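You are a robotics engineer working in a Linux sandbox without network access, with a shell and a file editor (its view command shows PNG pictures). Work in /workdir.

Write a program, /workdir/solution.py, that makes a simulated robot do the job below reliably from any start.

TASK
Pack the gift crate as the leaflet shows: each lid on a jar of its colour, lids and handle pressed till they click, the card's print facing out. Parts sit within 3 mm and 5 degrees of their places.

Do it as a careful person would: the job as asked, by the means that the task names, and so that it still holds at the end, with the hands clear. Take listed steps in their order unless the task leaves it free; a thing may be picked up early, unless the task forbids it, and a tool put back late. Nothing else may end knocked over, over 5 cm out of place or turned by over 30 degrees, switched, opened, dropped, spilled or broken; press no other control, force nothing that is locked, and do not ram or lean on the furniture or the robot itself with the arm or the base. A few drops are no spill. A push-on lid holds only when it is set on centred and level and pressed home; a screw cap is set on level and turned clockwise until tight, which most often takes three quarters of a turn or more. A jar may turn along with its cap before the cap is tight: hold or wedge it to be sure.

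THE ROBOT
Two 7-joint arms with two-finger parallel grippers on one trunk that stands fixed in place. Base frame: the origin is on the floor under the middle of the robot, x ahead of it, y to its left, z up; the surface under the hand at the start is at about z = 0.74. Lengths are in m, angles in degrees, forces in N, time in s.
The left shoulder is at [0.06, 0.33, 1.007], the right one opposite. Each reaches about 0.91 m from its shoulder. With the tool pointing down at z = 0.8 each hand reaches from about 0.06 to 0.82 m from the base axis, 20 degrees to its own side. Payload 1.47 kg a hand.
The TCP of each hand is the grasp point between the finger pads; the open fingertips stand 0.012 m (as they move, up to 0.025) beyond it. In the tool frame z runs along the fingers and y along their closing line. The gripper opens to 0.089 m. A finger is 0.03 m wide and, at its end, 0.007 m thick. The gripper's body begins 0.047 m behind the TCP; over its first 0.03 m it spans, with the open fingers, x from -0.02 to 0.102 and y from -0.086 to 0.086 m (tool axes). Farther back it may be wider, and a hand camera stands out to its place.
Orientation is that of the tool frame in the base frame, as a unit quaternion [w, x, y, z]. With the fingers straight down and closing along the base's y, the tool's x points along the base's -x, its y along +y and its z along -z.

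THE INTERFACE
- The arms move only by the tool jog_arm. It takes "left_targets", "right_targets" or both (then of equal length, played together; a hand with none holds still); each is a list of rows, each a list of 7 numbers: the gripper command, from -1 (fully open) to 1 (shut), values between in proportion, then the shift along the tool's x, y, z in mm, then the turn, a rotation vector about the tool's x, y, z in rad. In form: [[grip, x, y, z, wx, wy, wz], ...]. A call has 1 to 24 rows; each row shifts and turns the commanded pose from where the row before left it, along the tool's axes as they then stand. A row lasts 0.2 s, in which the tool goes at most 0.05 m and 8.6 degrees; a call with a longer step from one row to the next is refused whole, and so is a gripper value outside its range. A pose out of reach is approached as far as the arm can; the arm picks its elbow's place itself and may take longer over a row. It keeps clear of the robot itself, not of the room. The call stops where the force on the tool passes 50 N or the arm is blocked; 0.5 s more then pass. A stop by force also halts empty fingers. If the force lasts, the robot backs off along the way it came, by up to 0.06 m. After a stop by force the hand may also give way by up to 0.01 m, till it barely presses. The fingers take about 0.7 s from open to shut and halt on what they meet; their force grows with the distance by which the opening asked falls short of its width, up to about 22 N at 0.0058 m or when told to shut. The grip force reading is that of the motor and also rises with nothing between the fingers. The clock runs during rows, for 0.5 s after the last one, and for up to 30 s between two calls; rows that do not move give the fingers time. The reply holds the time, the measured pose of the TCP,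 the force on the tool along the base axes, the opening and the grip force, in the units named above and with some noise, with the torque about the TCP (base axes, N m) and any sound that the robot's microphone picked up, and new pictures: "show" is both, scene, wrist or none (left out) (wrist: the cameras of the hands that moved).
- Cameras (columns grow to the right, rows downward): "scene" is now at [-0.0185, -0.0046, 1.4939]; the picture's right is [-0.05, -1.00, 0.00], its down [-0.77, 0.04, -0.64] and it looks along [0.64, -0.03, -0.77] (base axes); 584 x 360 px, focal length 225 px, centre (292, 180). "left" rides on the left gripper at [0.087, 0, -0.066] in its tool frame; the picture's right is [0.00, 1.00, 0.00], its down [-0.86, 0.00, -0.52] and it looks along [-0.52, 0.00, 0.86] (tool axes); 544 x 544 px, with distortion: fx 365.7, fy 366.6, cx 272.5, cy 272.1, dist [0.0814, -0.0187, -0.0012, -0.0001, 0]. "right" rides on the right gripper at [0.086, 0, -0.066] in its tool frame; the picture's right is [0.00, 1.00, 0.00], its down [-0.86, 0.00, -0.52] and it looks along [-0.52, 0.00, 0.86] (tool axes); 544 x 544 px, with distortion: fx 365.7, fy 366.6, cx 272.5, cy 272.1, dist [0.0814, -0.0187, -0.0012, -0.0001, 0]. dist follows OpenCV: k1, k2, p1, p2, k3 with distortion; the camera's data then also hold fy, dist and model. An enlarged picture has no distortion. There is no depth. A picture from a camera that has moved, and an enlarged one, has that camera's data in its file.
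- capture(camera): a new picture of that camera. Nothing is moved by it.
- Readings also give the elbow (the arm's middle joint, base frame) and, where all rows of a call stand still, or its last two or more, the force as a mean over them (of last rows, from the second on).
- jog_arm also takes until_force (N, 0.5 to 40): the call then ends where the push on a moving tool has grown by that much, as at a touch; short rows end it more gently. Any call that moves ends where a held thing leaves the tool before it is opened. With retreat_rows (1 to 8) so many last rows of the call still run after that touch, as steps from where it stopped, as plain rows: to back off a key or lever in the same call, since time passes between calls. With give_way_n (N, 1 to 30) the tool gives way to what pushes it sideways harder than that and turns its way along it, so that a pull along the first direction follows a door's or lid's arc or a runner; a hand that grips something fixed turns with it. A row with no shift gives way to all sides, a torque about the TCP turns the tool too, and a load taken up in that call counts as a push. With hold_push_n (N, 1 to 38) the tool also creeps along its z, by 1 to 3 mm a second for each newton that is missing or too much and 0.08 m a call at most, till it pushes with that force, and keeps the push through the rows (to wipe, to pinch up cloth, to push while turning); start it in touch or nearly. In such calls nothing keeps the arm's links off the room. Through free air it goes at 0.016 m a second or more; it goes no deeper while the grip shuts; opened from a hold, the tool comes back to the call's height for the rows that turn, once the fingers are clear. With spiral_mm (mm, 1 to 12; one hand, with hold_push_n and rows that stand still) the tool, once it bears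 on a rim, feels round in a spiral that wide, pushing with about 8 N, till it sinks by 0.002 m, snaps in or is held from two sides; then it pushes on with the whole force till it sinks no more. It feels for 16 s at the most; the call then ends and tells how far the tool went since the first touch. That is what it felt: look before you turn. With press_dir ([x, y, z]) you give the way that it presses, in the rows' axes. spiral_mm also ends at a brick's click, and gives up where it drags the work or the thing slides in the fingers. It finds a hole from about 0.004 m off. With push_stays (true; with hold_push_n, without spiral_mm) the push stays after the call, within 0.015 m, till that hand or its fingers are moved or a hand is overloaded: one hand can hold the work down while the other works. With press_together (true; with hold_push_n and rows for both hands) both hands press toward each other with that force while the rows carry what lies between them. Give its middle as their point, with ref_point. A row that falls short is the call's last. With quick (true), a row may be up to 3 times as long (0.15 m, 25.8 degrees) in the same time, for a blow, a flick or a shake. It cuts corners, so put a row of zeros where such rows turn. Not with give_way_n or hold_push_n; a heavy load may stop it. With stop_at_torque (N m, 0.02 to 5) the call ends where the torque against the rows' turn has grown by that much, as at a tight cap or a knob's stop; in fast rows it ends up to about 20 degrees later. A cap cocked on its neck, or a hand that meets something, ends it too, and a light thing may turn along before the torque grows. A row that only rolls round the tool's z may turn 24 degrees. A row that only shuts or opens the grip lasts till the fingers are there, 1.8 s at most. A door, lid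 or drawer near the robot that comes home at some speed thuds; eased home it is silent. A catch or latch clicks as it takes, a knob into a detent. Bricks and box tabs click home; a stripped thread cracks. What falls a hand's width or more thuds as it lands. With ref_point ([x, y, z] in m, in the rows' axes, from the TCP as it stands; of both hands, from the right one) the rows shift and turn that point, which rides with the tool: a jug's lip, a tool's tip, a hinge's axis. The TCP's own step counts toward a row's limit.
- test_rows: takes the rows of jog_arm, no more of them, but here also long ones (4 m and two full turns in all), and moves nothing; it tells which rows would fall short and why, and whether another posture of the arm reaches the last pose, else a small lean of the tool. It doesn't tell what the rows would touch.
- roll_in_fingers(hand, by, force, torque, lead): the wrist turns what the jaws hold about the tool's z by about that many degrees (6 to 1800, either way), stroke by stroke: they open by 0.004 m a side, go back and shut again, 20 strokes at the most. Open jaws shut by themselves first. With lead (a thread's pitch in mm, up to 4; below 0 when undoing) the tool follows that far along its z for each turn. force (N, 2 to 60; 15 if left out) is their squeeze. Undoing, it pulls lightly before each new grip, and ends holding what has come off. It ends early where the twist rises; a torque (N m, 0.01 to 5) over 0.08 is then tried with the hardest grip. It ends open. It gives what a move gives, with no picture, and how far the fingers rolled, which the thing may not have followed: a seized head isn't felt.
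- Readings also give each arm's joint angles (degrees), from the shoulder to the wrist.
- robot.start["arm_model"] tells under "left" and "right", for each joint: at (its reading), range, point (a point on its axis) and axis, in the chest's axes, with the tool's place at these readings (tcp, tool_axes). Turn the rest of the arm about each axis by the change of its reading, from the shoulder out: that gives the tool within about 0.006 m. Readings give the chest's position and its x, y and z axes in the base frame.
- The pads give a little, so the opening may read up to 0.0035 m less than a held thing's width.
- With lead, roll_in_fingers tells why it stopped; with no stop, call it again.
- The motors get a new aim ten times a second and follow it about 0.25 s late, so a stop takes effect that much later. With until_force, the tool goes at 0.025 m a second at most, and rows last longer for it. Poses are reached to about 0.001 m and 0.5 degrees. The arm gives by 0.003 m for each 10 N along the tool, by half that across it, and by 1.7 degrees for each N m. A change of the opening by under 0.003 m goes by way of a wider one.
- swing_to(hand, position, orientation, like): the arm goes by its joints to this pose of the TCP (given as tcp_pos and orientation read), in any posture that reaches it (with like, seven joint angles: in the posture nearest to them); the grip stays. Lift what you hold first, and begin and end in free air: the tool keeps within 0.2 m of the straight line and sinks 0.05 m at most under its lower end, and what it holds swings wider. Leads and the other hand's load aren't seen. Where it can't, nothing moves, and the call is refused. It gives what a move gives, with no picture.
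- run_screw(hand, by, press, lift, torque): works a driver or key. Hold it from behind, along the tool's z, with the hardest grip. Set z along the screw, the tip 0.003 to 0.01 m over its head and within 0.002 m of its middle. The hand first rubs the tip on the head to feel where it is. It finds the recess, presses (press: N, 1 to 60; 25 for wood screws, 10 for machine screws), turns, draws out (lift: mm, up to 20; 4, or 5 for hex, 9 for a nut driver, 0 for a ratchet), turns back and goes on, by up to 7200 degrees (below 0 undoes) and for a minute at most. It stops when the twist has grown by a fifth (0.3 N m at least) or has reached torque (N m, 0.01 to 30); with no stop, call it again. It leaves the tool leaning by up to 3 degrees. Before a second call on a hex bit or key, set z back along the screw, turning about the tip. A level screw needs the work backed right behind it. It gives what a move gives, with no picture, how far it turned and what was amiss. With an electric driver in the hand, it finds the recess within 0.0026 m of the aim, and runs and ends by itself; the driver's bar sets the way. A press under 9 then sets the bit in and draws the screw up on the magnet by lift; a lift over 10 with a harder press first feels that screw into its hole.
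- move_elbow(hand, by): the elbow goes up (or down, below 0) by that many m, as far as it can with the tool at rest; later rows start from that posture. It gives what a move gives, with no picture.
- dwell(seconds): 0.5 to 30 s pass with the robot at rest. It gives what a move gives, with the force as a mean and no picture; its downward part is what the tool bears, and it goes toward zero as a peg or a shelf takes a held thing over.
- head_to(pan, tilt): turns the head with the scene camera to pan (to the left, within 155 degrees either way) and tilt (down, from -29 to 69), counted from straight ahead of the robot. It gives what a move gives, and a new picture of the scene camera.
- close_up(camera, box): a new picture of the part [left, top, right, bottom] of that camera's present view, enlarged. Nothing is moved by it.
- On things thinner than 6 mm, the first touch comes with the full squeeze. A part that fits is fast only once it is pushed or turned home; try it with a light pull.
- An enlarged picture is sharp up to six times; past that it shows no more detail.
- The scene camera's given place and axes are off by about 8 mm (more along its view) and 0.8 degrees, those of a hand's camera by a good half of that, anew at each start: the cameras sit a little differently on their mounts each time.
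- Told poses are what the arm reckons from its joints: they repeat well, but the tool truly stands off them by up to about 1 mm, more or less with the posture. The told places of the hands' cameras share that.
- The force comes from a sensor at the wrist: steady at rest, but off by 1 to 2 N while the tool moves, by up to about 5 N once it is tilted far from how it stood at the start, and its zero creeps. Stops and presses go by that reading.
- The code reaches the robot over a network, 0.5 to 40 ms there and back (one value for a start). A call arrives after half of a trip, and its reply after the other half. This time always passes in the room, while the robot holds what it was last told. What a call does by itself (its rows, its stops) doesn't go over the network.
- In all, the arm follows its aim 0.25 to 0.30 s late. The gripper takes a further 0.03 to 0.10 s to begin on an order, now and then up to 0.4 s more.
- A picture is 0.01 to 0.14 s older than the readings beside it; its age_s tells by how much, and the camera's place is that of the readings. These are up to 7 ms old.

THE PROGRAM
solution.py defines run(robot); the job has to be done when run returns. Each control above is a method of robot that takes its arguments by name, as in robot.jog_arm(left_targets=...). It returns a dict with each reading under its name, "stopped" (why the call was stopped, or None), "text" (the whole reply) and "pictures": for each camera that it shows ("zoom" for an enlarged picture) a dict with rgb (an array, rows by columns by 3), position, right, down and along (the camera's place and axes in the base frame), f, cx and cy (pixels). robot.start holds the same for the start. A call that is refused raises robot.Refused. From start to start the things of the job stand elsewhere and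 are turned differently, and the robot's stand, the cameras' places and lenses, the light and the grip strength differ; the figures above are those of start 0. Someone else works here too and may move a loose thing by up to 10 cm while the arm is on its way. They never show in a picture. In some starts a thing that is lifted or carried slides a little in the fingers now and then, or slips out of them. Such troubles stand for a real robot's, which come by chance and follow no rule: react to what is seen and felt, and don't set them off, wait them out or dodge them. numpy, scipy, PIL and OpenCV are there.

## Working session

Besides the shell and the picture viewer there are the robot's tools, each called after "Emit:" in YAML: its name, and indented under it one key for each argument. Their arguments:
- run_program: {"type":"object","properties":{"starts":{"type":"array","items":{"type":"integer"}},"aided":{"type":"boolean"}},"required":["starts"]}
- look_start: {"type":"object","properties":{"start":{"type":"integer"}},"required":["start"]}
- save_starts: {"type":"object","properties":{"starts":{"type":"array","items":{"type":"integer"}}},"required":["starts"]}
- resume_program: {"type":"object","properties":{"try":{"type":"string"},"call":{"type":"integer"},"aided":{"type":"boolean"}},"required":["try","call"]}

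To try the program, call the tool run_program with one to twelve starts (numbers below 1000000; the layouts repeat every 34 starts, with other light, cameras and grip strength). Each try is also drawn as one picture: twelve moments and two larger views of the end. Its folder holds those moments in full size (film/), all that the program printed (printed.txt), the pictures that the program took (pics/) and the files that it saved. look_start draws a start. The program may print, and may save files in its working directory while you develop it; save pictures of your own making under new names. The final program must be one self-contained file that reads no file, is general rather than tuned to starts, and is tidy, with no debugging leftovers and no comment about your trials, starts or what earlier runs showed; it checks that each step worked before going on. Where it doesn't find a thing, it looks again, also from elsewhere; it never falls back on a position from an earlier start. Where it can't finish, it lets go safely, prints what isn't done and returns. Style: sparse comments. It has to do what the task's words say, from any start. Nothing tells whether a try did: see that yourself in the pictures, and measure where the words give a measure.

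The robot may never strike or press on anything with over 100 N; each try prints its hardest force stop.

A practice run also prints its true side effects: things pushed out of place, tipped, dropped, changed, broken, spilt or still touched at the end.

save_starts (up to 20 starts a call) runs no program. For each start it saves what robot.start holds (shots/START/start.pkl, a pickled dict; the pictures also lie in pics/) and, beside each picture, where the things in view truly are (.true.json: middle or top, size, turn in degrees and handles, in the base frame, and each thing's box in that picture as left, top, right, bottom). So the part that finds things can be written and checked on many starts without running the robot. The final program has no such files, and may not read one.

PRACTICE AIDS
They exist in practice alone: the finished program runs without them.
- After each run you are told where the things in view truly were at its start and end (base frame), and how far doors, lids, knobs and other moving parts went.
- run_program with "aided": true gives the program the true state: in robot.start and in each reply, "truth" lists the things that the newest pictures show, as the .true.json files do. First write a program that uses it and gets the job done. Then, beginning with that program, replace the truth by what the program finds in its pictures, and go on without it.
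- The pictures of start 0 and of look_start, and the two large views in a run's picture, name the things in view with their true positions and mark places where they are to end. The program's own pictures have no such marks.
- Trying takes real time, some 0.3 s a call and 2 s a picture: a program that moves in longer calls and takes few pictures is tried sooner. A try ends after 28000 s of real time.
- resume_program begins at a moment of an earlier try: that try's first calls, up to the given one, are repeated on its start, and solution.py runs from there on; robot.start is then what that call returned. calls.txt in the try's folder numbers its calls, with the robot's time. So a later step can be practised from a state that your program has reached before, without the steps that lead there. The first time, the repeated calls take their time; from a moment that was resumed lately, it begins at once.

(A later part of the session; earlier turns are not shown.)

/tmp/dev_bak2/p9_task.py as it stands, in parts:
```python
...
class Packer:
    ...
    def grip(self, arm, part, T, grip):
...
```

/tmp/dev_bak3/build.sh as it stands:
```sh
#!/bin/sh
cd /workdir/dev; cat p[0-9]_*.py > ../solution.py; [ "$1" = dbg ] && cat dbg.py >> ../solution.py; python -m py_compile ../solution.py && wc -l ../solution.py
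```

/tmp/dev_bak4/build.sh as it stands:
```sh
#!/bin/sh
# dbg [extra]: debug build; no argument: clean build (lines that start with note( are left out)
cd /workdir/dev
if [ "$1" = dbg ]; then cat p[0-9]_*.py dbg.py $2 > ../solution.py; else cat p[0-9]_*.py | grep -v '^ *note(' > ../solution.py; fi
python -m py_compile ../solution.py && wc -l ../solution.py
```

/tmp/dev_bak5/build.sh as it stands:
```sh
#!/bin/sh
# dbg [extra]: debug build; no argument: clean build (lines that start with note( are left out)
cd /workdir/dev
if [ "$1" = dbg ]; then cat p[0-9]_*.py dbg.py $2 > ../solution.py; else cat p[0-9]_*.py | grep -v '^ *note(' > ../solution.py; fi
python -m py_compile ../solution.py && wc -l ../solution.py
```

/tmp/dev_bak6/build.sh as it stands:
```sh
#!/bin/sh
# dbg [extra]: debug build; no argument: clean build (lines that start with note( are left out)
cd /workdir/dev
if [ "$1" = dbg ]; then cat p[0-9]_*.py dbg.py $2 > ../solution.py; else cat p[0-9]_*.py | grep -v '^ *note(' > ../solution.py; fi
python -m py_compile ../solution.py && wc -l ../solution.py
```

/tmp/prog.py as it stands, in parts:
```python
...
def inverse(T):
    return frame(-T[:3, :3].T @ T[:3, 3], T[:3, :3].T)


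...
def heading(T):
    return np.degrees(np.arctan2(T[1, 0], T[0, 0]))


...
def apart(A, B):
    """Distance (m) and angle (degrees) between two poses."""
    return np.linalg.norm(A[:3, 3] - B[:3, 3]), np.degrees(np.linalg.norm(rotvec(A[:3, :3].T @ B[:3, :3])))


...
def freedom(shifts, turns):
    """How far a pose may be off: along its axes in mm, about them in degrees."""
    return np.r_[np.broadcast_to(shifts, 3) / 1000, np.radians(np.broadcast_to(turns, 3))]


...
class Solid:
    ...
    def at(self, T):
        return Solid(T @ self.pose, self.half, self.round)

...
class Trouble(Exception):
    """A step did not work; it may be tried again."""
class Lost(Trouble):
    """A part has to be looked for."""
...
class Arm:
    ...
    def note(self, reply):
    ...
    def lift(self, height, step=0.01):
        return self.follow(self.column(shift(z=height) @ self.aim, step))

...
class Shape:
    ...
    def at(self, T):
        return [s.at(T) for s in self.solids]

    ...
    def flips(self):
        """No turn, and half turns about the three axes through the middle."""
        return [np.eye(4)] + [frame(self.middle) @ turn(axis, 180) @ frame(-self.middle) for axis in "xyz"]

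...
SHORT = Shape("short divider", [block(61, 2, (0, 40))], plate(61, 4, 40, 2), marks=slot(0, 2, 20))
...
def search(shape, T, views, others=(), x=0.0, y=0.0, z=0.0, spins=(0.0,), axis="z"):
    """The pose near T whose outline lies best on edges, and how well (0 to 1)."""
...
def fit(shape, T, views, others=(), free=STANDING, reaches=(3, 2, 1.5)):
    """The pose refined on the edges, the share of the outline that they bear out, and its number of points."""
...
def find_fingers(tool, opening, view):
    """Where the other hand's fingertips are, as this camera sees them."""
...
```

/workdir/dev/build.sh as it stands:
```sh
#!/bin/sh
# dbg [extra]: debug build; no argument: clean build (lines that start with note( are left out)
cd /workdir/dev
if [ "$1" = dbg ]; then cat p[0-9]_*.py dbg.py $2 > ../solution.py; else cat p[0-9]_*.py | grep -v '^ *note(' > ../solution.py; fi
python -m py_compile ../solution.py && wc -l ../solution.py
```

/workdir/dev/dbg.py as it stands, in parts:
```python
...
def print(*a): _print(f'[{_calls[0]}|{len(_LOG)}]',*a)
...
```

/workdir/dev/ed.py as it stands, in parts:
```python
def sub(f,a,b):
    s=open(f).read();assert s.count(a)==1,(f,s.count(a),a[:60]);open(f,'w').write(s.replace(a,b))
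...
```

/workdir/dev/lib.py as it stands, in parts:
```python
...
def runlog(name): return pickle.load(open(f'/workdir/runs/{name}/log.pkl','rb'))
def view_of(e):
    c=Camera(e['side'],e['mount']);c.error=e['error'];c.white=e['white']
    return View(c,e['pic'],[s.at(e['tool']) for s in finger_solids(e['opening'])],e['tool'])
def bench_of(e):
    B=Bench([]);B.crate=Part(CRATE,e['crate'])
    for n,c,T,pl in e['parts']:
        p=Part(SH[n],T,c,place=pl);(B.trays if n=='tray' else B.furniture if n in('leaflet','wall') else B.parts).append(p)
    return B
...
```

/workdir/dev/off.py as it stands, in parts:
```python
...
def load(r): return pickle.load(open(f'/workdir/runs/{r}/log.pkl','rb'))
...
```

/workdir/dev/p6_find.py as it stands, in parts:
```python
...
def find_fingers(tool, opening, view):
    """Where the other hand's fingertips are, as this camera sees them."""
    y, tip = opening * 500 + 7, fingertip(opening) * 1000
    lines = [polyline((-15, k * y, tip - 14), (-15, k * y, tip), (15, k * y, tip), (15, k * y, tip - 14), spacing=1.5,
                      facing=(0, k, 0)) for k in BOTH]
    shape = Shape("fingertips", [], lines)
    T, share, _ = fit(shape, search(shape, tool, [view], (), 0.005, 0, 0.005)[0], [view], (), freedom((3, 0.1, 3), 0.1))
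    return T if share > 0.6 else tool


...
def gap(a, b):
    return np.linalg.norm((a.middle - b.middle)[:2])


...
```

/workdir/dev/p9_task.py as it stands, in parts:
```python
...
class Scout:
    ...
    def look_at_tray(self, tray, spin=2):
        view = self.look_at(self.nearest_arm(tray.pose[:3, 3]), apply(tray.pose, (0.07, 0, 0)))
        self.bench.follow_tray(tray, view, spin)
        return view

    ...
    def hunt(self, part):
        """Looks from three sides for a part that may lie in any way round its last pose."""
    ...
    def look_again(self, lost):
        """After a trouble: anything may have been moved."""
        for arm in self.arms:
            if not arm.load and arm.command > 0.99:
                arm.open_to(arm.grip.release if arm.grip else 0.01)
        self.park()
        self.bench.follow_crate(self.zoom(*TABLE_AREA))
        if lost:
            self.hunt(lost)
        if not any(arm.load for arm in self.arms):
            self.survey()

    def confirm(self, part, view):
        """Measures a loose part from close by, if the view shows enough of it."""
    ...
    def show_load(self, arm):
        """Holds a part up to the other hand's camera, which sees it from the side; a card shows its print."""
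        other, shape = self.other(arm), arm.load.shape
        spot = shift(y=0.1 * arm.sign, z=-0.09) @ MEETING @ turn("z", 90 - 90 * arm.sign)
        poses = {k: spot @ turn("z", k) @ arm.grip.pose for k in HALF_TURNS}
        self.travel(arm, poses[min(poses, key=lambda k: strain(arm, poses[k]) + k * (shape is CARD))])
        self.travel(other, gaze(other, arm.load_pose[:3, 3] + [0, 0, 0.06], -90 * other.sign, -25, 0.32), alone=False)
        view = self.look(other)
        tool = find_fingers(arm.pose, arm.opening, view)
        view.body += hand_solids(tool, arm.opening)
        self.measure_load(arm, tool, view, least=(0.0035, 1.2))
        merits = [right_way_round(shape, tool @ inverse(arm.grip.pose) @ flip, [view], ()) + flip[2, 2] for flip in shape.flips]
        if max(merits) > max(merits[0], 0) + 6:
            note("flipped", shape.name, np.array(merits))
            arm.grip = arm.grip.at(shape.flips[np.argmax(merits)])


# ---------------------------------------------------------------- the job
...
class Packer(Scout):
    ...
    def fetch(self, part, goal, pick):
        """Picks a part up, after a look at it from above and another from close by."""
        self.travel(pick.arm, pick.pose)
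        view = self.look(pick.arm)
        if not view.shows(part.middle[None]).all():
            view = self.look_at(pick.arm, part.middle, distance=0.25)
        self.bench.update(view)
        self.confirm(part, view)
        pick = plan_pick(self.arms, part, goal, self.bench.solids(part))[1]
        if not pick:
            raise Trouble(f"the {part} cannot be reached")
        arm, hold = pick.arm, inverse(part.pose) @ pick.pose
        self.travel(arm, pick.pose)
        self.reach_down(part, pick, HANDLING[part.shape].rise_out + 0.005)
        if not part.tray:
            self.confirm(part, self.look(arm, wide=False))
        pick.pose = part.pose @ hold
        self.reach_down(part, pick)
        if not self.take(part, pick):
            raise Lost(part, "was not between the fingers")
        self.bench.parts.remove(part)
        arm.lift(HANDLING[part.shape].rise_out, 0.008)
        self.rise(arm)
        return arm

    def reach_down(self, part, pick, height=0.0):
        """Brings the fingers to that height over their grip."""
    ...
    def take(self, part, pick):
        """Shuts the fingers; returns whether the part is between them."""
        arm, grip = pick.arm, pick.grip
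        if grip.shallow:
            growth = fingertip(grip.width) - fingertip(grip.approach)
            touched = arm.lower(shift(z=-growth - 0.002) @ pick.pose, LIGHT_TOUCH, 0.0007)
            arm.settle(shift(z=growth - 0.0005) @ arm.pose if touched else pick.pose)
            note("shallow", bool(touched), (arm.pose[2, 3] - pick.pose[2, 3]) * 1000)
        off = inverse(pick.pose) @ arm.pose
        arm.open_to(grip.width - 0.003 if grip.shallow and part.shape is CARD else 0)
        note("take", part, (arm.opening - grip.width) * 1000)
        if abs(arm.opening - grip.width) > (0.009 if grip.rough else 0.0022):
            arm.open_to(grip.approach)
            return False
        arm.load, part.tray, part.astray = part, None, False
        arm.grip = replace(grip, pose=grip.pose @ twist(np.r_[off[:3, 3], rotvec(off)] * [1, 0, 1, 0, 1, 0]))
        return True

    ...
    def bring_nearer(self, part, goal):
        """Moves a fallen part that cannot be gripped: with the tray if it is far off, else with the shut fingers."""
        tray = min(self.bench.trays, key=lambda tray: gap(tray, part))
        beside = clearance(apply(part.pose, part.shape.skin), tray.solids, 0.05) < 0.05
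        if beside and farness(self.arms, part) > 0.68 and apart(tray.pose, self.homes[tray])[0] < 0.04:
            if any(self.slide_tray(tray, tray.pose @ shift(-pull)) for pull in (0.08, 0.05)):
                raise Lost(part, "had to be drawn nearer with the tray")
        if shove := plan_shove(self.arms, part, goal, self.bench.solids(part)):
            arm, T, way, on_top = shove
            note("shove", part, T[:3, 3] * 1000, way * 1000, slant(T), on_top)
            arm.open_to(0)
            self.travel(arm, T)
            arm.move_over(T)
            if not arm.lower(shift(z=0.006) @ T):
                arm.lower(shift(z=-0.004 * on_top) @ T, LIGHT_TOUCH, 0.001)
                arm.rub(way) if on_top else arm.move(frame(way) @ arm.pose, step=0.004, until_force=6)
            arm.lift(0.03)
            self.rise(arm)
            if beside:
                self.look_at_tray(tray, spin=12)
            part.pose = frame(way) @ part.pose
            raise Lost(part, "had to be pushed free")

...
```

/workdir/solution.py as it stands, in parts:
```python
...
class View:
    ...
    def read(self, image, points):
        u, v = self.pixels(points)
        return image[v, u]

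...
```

View /workdir/pics/m.png

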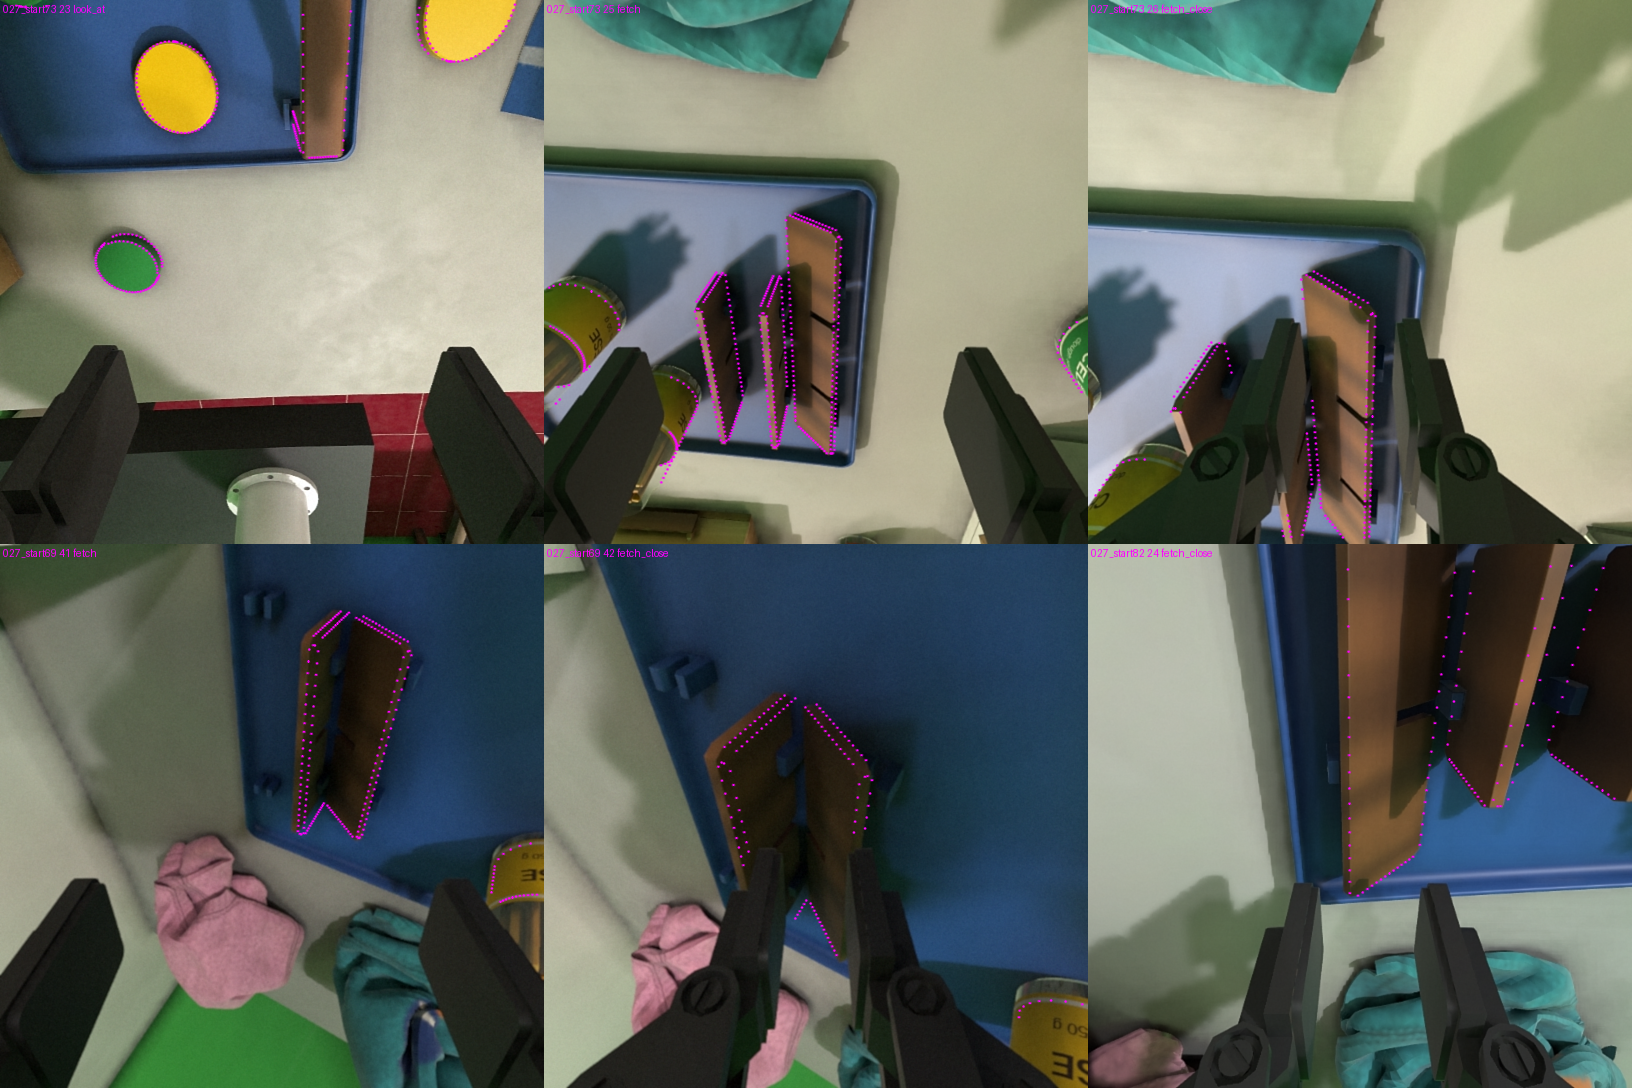

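```bash
cd /workdir/dev; cat > t36.py <<'E'
from t24 import *
n='027_start69'
tr=pickle.load(open(f'/workdir/runs/{n}/trace.pkl','rb'))
for c,nm,k,r in tr:
    if 272<=c<=282 or 322<=c<=326: print(c,nm,len(k.get('left_targets',[])),k.get('until_force'),np.array(r['left_tcp_pos']),r['left_contact_force'],r['left_width'],str(r.get('stopped'))[:60])
L=runlog(n);e=L[42];print(e['tool'].round(3));print([(t['name'],t['centre'],t['tilt'],t['yaw']) for t in e['truth'] if 'div' in t['name']])
B=bench_of(e)
for p in B.parts:
    if p.shape is SHORT: print(p.middle,heading(p.pose))
print(B.trays[0].pose)
for i in (8,10,30,34):
    e=L[i];print(i,[(t['centre'],t['tilt'],t['yaw']) for t in e['truth'] if 'short' in t['name']],[p.middle for p in bench_of(e).parts if p.shape is SHORT])
E
python t36.py
```

```text
272 jog_arm 0 None [0.3397 0.5997 1.0301] [-0.5, 0.3, -0.8] 0.0884 None
273 jog_arm 0 4 [0.3397 0.5997 1.0301] [-0.2, 0.0, -0.7] 0.0884 None
274 jog_arm 0 None [0.3397 0.5997 1.0301] [-0.5, -0.1, -0.8] 0.0884 None
275 jog_arm 0 None [0.3397 0.5997 1.0301] [-0.3, 0.0, -0.6] 0.0884 None
276 jog_arm 0 None [0.3397 0.5997 1.0301] [-0.2, 0.2, -0.8] 0.0884 None
277 jog_arm 0 None [0.3397 0.5997 1.0301] [-0.3, 0.3, -0.7] 0.0884 None
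278 dwell 0 None [0.3397 0.5997 1.0301] [-0.2, 0.3, -0.8] 0.0884 NoneTraceback (most recent call last):
  File "/workdir/dev/t36.py", line 5, in <module>
    if 272<=c<=282 or 322<=c<=326: print(c,nm,len(k.get('left_targets',[])),k.get('until_force'),np.array(r['left_tcp_pos']),r['left_contact_force'],r['left_width'],str(r.get('stopped'))[:60])
                                                                                                          ~^^^^^^^^^^^^^^^^
KeyError: 'left_tcp_pos'
```

```bash
cd /workdir/dev; sed -i "s/if 272<=c<=282 or 322<=c<=326:.*/if (276<=c<=282 or 322<=c<=326) and 'right_tcp_pos' in r: print(c,nm,len(k.get('right_targets',[])),k.get('until_force'),np.array(r['right_tcp_pos']),r['right_contact_force'],r['right_width'],str(r.get('stopped'))[:60])/" t36.py; python t36.py
```

```text
276 jog_arm 1 None [0.7132 0.106  0.8071] [-0.1, -0.1, 0.4] 0.0195 None
277 jog_arm 1 None [0.7131 0.106  0.807 ] [0.0, -0.1, 0.4] 0.0195 None
278 dwell 0 None [0.7121 0.1059 0.8071] [0.3, 0.1, 0.4] 0.0195 None
280 jog_arm 1 None [0.7128 0.1058 0.8071] [0.7, -0.2, 0.1] 0.0195 None
281 jog_arm 7 4 [0.7129 0.1056 0.8013] [-0.2, 0.3, 0.4] 0.0195 stopped in row 4 (right hand): the force on the tool changed
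282 jog_arm 5 None [0.7124 0.1061 0.8925] [-0.1, -0.3, 0.3] 0.0195 None
322 jog_arm 1 None [0.706  0.106  0.8089] [0.1, -0.2, -0.1] 0.0116 None
323 dwell 0 None [0.7061 0.1057 0.8088] [0.1, -0.2, 0.2] 0.0116 None
325 jog_arm 1 None [0.7061 0.1046 0.8091] [-0.1, -0.3, -0.2] 0.0116 None
326 jog_arm 7 4 [0.7064 0.1044 0.8   ] [-0.3, -0.1, 0.7] 0.0116 stopped in row 5 (right hand): the force on the tool changed
[[ 0.128 -0.889  0.439  0.712]
 [-0.966 -0.011  0.258  0.106]
 [-0.224 -0.457 -0.86   0.807]
 [ 0.     0.     0.     1.   ]]
[('long divider', [0.651, -0.176, 0.767], 0, -91.0), ('short divider', [0.73, 0.135, 0.758], 51, 1.0), ('short divider', [0.754, 0.133, 0.766], 0, 1.0)]
[0.7501 0.1328 0.766 ] -88.7549305505498
[0.7308 0.1344 0.7583] 90.56574823522553
[[ 0.9998 -0.0217  0.      0.6691]
 [ 0.0217  0.9998 -0.      0.1311]
 [-0.      0.      1.      0.74  ]
 [ 0.      0.      0.      1.    ]]
8 [([0.714, 0.132, 0.766], 0, 1.0), ([0.751, 0.133, 0.766], 0, 1.0)] [array([0.7449, 0.1334, 0.766 ]), array([0.7079, 0.1326, 0.766 ])]
10 [([0.714, 0.132, 0.766], 0, 1.0), ([0.751, 0.133, 0.766], 0, 1.0)] [array([0.7501, 0.1328, 0.766 ]), array([0.7131, 0.132 , 0.766 ])]
30 [([0.716, 0.132, 0.766], 0, 1.0), ([0.753, 0.133, 0.766], 0, 1.0)] [array([0.7501, 0.1328, 0.766 ]), array([0.7131, 0.132 , 0.766 ])]
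34 [([0.718, 0.132, 0.766], 0, 1.0), ([0.755, 0.133, 0.766], 0, 1.0)] [array([0.7501, 0.1328, 0.766 ]), array([0.7131, 0.132 , 0.766 ])]
```

```bash
cd /workdir/dev; cat > t37.py <<'E'
from t24 import *
import collections
for d in sorted(glob.glob('/workdir/runs/02[1-7]_*/log.pkl')):
    n=d.split('/')[-2];L=runlog(n);out=[]
    for i,e in enumerate(L):
        if e['tag']=='show_load' and e.get('other'):
            v=view_of(e);nm,tool,g,op=e['other'];t2=find_fingers(tool,op,v);o=(inverse(tool)@t2)[:3,3]*1000
            tr=[t for t in (e['truth'] or []) if nm.split()[-1] in t['name'].split()]
            out.append(f"{e['side'][0]}{nm[0]}{o[0]:.1f},{o[2]:.1f}" if t2 is not tool else f"{e['side'][0]}{nm[0]}-")
    print(n,' '.join(out[:12]))
E
python t37.py
```

```text
021_start13 lh0.0,-1.3 lc0.1,-1.1
021_start15 ls1.2,-1.3 ls1.8,-0.7 ls2.1,-0.6 ls2.2,-1.1 ls1.9,-0.5 ls1.2,-0.7 ls2.0,-1.2 ls1.1,-2.2 rl-1.3,-0.8 lh1.2,-1.3 lc1.3,-1.5
021_start17 lh-0.4,-1.3 lc-0.8,-0.9
021_start36 rl-0.2,-1.4 lh-0.4,-0.9 lc-0.7,-0.8 lc-1.0,-0.8
021_start37 lh0.0,-1.6 lc0.4,-1.1
021_start39 lh-1.2,-1.2 lc-0.4,-0.8
021_start40 lh0.4,-0.6 lc0.6,-0.8
021_start41 lh0.1,-0.9 lc0.3,-0.6
021_start42 rj1.1,-3.1 rj0.9,-2.2 lj1.7,-0.3
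021_start43 lh-0.2,-0.8 lc-0.4,-0.7
022_start70 
022_start71 rl3.2,6.3 ll-0.4,1.2 ls0.5,-0.2 ls0.6,0.2 rs1.3,6.9
022_start74 rl0.3,-0.9 rs0.2,-0.0 ls-1.8,1.8 rh0.8,-1.3
022_start75 
022_start76 rl-0.4,-0.5 rs0.5,-0.7 rs-0.2,-0.6
022_start81 rl-1.8,-1.5
023_start70 ll-0.1,-0.4 lc0.6,-0.5
023_start71 rl-2.1,6.4
023_start74 lc-3.1,1.3
023_start75 lc-0.1,-0.8
024_start6 
024_start8 rl-0.3,-0.1 rl-0.6,-1.1
025_start6 
025_start8 
026_start6 lc-1.2,-0.7
026_start8 lc-0.9,-1.9
027_start104 rl-1.4,-1.0 ls0.2,-0.4 rs-0.4,-1.3 lc-0.2,0.0
027_start69 rl-0.7,-0.9 lc0.0,-1.4
027_start73 lc-1.7,0.2
027_start78 rl1.9,-3.5 rs0.2,-3.7 rs0.0,-2.7 rc0.3,-3.4
027_start79 rl4.9,1.4 rl0.1,1.4 ls-5.9,0.6 ls1.3,-0.5 rs-0.6,1.8 rc-0.4,1.2
027_start82 ll0.6,0.5 ls-0.6,-0.0 ls0.2,0.4 rs0.6,-0.9 lc0.1,0.5
```

```bash
cd /workdir/dev; cp -r /workdir/dev /tmp/dev_bak7; cat ed.py; cat > _e.py <<'E'
from ed import *
sub('p6_find.py','''    T, share, _ = fit(shape, search(shape, tool, [view], (), 0.005, 0, 0.005)[0], [view], (), freedom((3, 0.1, 3), 0.1))
    return T if share > 0.6 else tool
''','''    T, share, _ = fit(shape, search(shape, tool, [view], (), 0.002, 0, 0.003)[0], [view], (), freedom((2, 0.1, 2), 0.1))
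    return T if share > 0.6 and apart(T, tool)[0] < 0.004 else tool
''')
sub('p9_task.py','''        if max(merits) > max(merits[0], 0) + 6:
            note("flipped", shape.name, np.array(merits))
            arm.grip = arm.grip.at(shape.flips[np.argmax(merits)])
''','''        if max(merits) > max(merits[0], 0) + 6:
            note("flipped", shape.name, np.array(merits))
            arm.grip = arm.grip.at(shape.flips[np.argmax(merits)])
            raise Trouble(f"the {arm.load} is the wrong way round in the fingers")
''')
sub('p9_task.py','''        if lost:
            self.hunt(lost)
''','''        if lost:
            for tray in self.bench.trays:
                if gap(tray, lost) < 0.22:
                    self.look_at_tray(tray, spin=12)
            self.hunt(lost)
''')
sub('p9_task.py','''            if beside:
                self.look_at_tray(tray, spin=12)
''','')
sub('p9_task.py','''        note("take", part, (arm.opening - grip.width) * 1000)
''','''        if part.astray and len(grip.leans) > 1 and 0.002 < arm.opening - grip.width < 0.014:
            note("wedged", part, (arm.opening - grip.width) * 1000)
            arm.lift(0.03, 0.004)   # a leaning plate straightens only once its foot is free
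        note("take", part, (arm.opening - grip.width) * 1000)
''')
sub('p9_task.py','''        pick.pose = part.pose @ hold
        self.reach_down(part, pick)
        if not self.take(part, pick):
            raise Lost(part, "was not between the fingers")
''','''        pick.pose = part.pose @ hold
        try:
            self.reach_down(part, pick)
            if not self.take(part, pick):
                raise Lost(part, "was not between the fingers")
        except Lost:
            arm.barred += [pick.pose] * part.astray
            raise
''')
E
python _e.py; python t37.py | tail -22 | cut -c1-120
```

```text
def sub(f,a,b):
    s=open(f).read();assert s.count(a)==1,(f,s.count(a),a[:60]);open(f,'w').write(s.replace(a,b))
def span_(f,a,z,b):
    s=open(f).read();assert s.count(a)==1,(f,s.count(a),a);i=s.index(a);j=s.index(z,i+len(a)) if z else len(s);open(f,'w').write(s[:i]+b+s[j:])
022_start70 
022_start71 rl- ll-0.4,1.2 ls0.3,-0.2 ls0.5,0.2 rs-
022_start74 rl0.3,-0.9 rs0.2,-0.0 ls-1.8,1.8 rh0.8,-1.3
022_start75 
022_start76 rl-0.4,-0.5 rs0.5,-0.7 rs-0.2,-0.6
022_start81 rl-1.8,-1.5
023_start70 ll-0.1,-0.4 lc0.7,-0.5
023_start71 rl-
023_start74 lc-3.1,1.3
023_start75 lc-0.1,-0.8
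024_start6 
024_start8 rl-0.2,-0.1 rl-0.6,-1.1
025_start6 
025_start8 
026_start6 lc-1.2,-0.7
026_start8 lc-0.9,-1.9
027_start104 rl-1.4,-1.0 ls0.0,-0.4 rs-0.4,-1.3 lc-0.2,0.0
027_start69 rl-0.7,-0.9 lc0.0,-1.4
027_start73 lc-1.5,0.2
027_start78 rl1.9,-3.5 rs0.2,-3.7 rs0.1,-2.8 rc0.3,-3.4
027_start79 rl-1.8,1.5 rl0.1,1.4 ls0.9,0.5 ls1.3,-0.5 rs-0.6,1.8 rc-0.4,1.2
027_start82 ll0.6,0.5 ls-0.6,-0.0 ls0.2,0.4 rs0.6,-0.9 lc0.1,0.5
```

```bash
cd /workdir; dev/build.sh; python -m pyflakes solution.py 2>&1 | head; python -m flake8 --version 2>&1 | head -1; awk 'length>120{print FILENAME":"FNR": "length}' dev/p[0-9]_*.py | wc -l; awk 'length>120{print length}' solution.py | sort -n | tail -1
python - <<'E'
import ast,re,collections
src=open('/workdir/solution.py').read();t=ast.parse(src)
names=collections.Counter(re.findall(r'[A-Za-z_]\w*',re.sub(r'""".*?"""','',src,flags=re.S)))
for n in ast.walk(t):
    if isinstance(n,(ast.FunctionDef,ast.ClassDef)) and names[n.name]<2: print('unused def',n.name)
    if isinstance(n,ast.FunctionDef):
        st={x.id for x in ast.walk(n) if isinstance(x,ast.Name) and isinstance(x.ctx,ast.Store)}|{a.arg for a in n.args.args+n.args.kwonlyargs}
        ld={x.id for x in ast.walk(n) if isinstance(x,ast.Name) and isinstance(x.ctx,ast.Load)}
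        u=st-ld-{'_','self'}
        if u: print(n.name,u)
for n in t.body:
    if isinstance(n,ast.Assign):
        for x in ast.walk(n.targets[0]):
            if isinstance(x,ast.Name) and names[x.id]<2: print('unused',x.id)
at=collections.Counter(x.attr for x in ast.walk(t) if isinstance(x,ast.Attribute) and isinstance(x.ctx,ast.Load))
print({x.attr for x in ast.walk(t) if isinstance(x,ast.Attribute) and isinstance(x.ctx,ast.Store) and not at[x.attr]})
print('docstrings',sum(1 for n in ast.walk(t) if isinstance(n,(ast.FunctionDef,ast.ClassDef)) and ast.get_docstring(n)),'defs',sum(1 for n in ast.walk(t) if isinstance(n,(ast.FunctionDef,ast.ClassDef))))
E
awk 'length>120{print FILENAME":"FNR": "$0}' dev/p[0-9]_*.py | grep -v ' note(' | sed 's/dev\///'
```

```text
2262 ../solution.py
python3.13: No module named pyflakes
python3.13: No module named flake8
43
139
unused def run
set()
docstrings 127 defs 259
p3_view.py:95:                 "wood": within(26, 75, 0.3, 0.7), "sticks": within(14, 48, 0.3), "brown": within(-5, 33, np.where(glare, 0.1, 0.2)),
p4_shape.py:138:     + [polyline((u * j, 8.9 * k, 102), (u * j, 8.9 * k, 25), spacing=6) for u in (101.5, 109.5) for j in BOTH for k in BOTH])
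p4_shape.py:150:     paint=[circle(radius, 12, 0, radius) for radius in (7, 15, 23)], bare=[circle(33, 12, -1, 36), circle(33, 0, 1, 36)])
p4_shape.py:161:     [block(6, 4, (4, 18)).at(shift(x, y * k)) for x, y in ((0.118, 0.063), (0.081, 0.042), (0.044, 0.042)) for k in BOTH],
p4_shape.py:162:     [block((99 * k, 115 * k), (-102, -74), (4, 28)) for k in BOTH] + [block((116, 128), (y - 4, y + 4), (4, 21)) for y in (12, 60)])]
p5_fit.py:82:         return np.concatenate([m.errors(np.eye(4)) for m in pads] + [0.4 * m.errors(crate @ twist(free * p[6:])) for m in rims])
p5_fit.py:95:     rims = [sighting(CRATE, search(CRATE, crate, [view], others, 0.03, 0.03, 0, span(4, 1))[0], view, others) for view in views]
p6_find.py:8: PLAN = np.stack(np.meshgrid(np.arange(TABLE_EDGE, 1.0, CELL), np.arange(-0.76, 0.7, CELL), [TABLE], indexing="ij"), -1)[:, :, 0]
p6_find.py:51:                          for tilt in (0, 3, -3, 6, -6, 10, -10, 16, -16, 24, -24) for reach in ((0.005, 0, 0.008), (0.018, 0, 0.036))]
p6_find.py:143:     """How busy the card's face toward the view is along three lines: near its foot, above its middle and near its top."""
p6_hunt.py:60:         hubs = spots[np.argsort(3 * np.linalg.norm(spots - self.part.middle, axis=1) - votes - rng.random(len(spots)))[:count]]
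p6_hunt.py:62:         R = Rotation.from_euler("xyz", resting + rng.choice((1, 30), (count, 1)) * rng.normal(size=(count, 3)), True).as_matrix()
p6_hunt.py:66:                 steps = size * self.stride * rng.standard_t(2, (count, 6)) * rng.random((count, 1)) * (rng.random((count, 6)) < 0.4)
p6_hunt.py:67:                 tried = R @ Rotation.from_rotvec(steps[:, 3:]).as_matrix(), hubs + np.einsum("nij,nj->ni", R, steps[:, :3])
p6_hunt.py:94:                 key=lambda T: right_way_round(shape, T, self.views, self.others) + T[2, 2] - apart(T, self.part.pose)[1] / 90)
p7_plan.py:78:     for face, roll, yaw, x, tilt in itertools.product(faces, mirrored(*rolls), HALF_TURNS, mirrored(*offsets), mirrored(0, 10, 20)):
p7_plan.py:82:         grips.append(Grip(pose, 2 * across, DETOUR + (tilt / 8) ** 2 + abs(roll) / 3, 0.011, shallow=shape is not HANDLE, rough=roll != 0))
p7_plan.py:87:     return [Grip(grip_at((0, 0, height), 11, 0.0515, k * tilt), 0.0515, min(tilt / 10, 6) ** 2) for tilt in tilts for k in BOTH]
p7_plan.py:108:     HANDLE: Handling(top_grips(100, 0.018, ((0, 0), (55, 3)), leans=(0,)), flat_grips(HANDLE, (0, 50), (0, 20)), HALF_TURNS,
p7_plan.py:188:     return {grip: grip.cost + putting(arm, shape, goal, grip, solids)[0] for grip in HANDLING[shape].grips if grip.cost < DETOUR}
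p7_plan.py:212:             room = min(clearance(points, hand), clearance(points[np.linalg.norm(points, axis=1) > 0.17], hand, 0.09) / 3)
p7_plan.py:246:     """Cost, arm and pose from which a hand can make a level motion, clear of things that stand still and that ride along."""
p7_plan.py:251:         cost, T = easiest(arm, [(cost + strain(arm, motion @ T), T) for cost, T in poses], 0.01, points, still + swept + riding)
p7_plan.py:258:     poses = [((tilt / 14) ** 2 + abs(x) / 100, tray.pose @ turn("z", side) @ shift(y=half) @ low_grip(x, 6, 0.004, tilt, yaw))
p7_plan.py:269:              for i, point in enumerate(points) for yaw in range(0, 360, 90) for tilt in tilts for k in BOTH[:1 + (tilt > 0)]]
p7_plan.py:274:     """The arm, its pose behind a part (or else on top of it), the way that frees the part best, and whether it is on top."""
p7_plan.py:381:     poses = [hover(arm, gaze(arm, target, yaw, tilt, distance), solids) for tilt in (0, 10, -10, 20, -20, 30, -30, 40, 50, 60)]
p8_bench.py:5: KIT = {(LONG, ""): 1, (SHORT, ""): 2, (HANDLE, ""): 1, (CARD, ""): 1, **dict.fromkeys(itertools.product((JAR, LID), COLOURS), 2)}
p8_bench.py:20:         return [s for thing in self.things + self.trays + self.furniture[1:] if thing not in without for s in thing.solids]
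p8_bench.py:31:         on_tray = any((np.abs(apply(inverse(t.pose), T[:3, 3])[:2]) < t.shape.solids[0].half[:2]).all() for t in self.trays)
p8_bench.py:74:         T = fit(LEAFLET, search(LEAFLET, shift(0.82, -0.05, TABLE), [view], (), 0.12, 0.25, 0, span(4, 2))[0], [view])[0]
p8_bench.py:84:         self.parts = [Part(shape, tray.pose @ T, tray=tray) for tray, clips in zip(self.trays, CLIPS) for shape, T in clips]
p8_bench.py:117:                 gone = [p for p in twins if paint_score(p.shape, p.colour, p.pose, view, self.screens(p), 0.006)[1] < 0.4]
p8_bench.py:136:         flatten = frame(part.middle) @ twist([0, 0, 0, *np.cross(axis * np.sign(axis[2]), (0, 0, 1))]) @ frame(-part.middle)
p9_task.py:7: NOOKS = [(0.62, -0.55), (0.80, -0.10), (0.84, -0.38), (0.84, 0.25), (0.62, 0.02), (0.42, -0.35), (0.42, 0.30), (0.42, -0.02)]
p9_task.py:86:         bench.crate.pose = max((bench.crate.pose @ turn("z", k) for k in (0, 180)), key=lambda T: holder_contrast(T, seen))
p9_task.py:191:             T, share = max((T, share), locate(shape, T, views, others, 0.016, 4), key=lambda f: f[1] + 0.08 * (f[0] is T))
p9_task.py:213:         merits = [right_way_round(shape, tool @ inverse(arm.grip.pose) @ flip, [view], ()) + flip[2, 2] for flip in shape.flips]
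p9_task.py:241:     jars = [Place(JAR, shift(u, v, 0.007), colour) for colour, u in zip(COLOURS, (-0.064, 0, 0.064)) for v in (-0.032, 0.032)]
p9_task.py:312:             raise Lost(part, "could not be reached with the fingers") if part.place is None else Trouble("the fingers met something")
p9_task.py:571:         return sorted(places, key=lambda p: -np.linalg.norm(self.bench.crate.pose[:2] @ p.pose[:, 3] - self.arms[0].shoulder[:2]))
p9_task.py:584:             if place in step and not grip.rough and putting(arm, part.shape, self.goal(place), grip, solids, 0.003)[1] is not None:
p9_task.py:592:         elif plan := not grip.rough and handover(arm, other, part.shape, grip, endings_of(other, part.shape, goal, solids))[1]:
```

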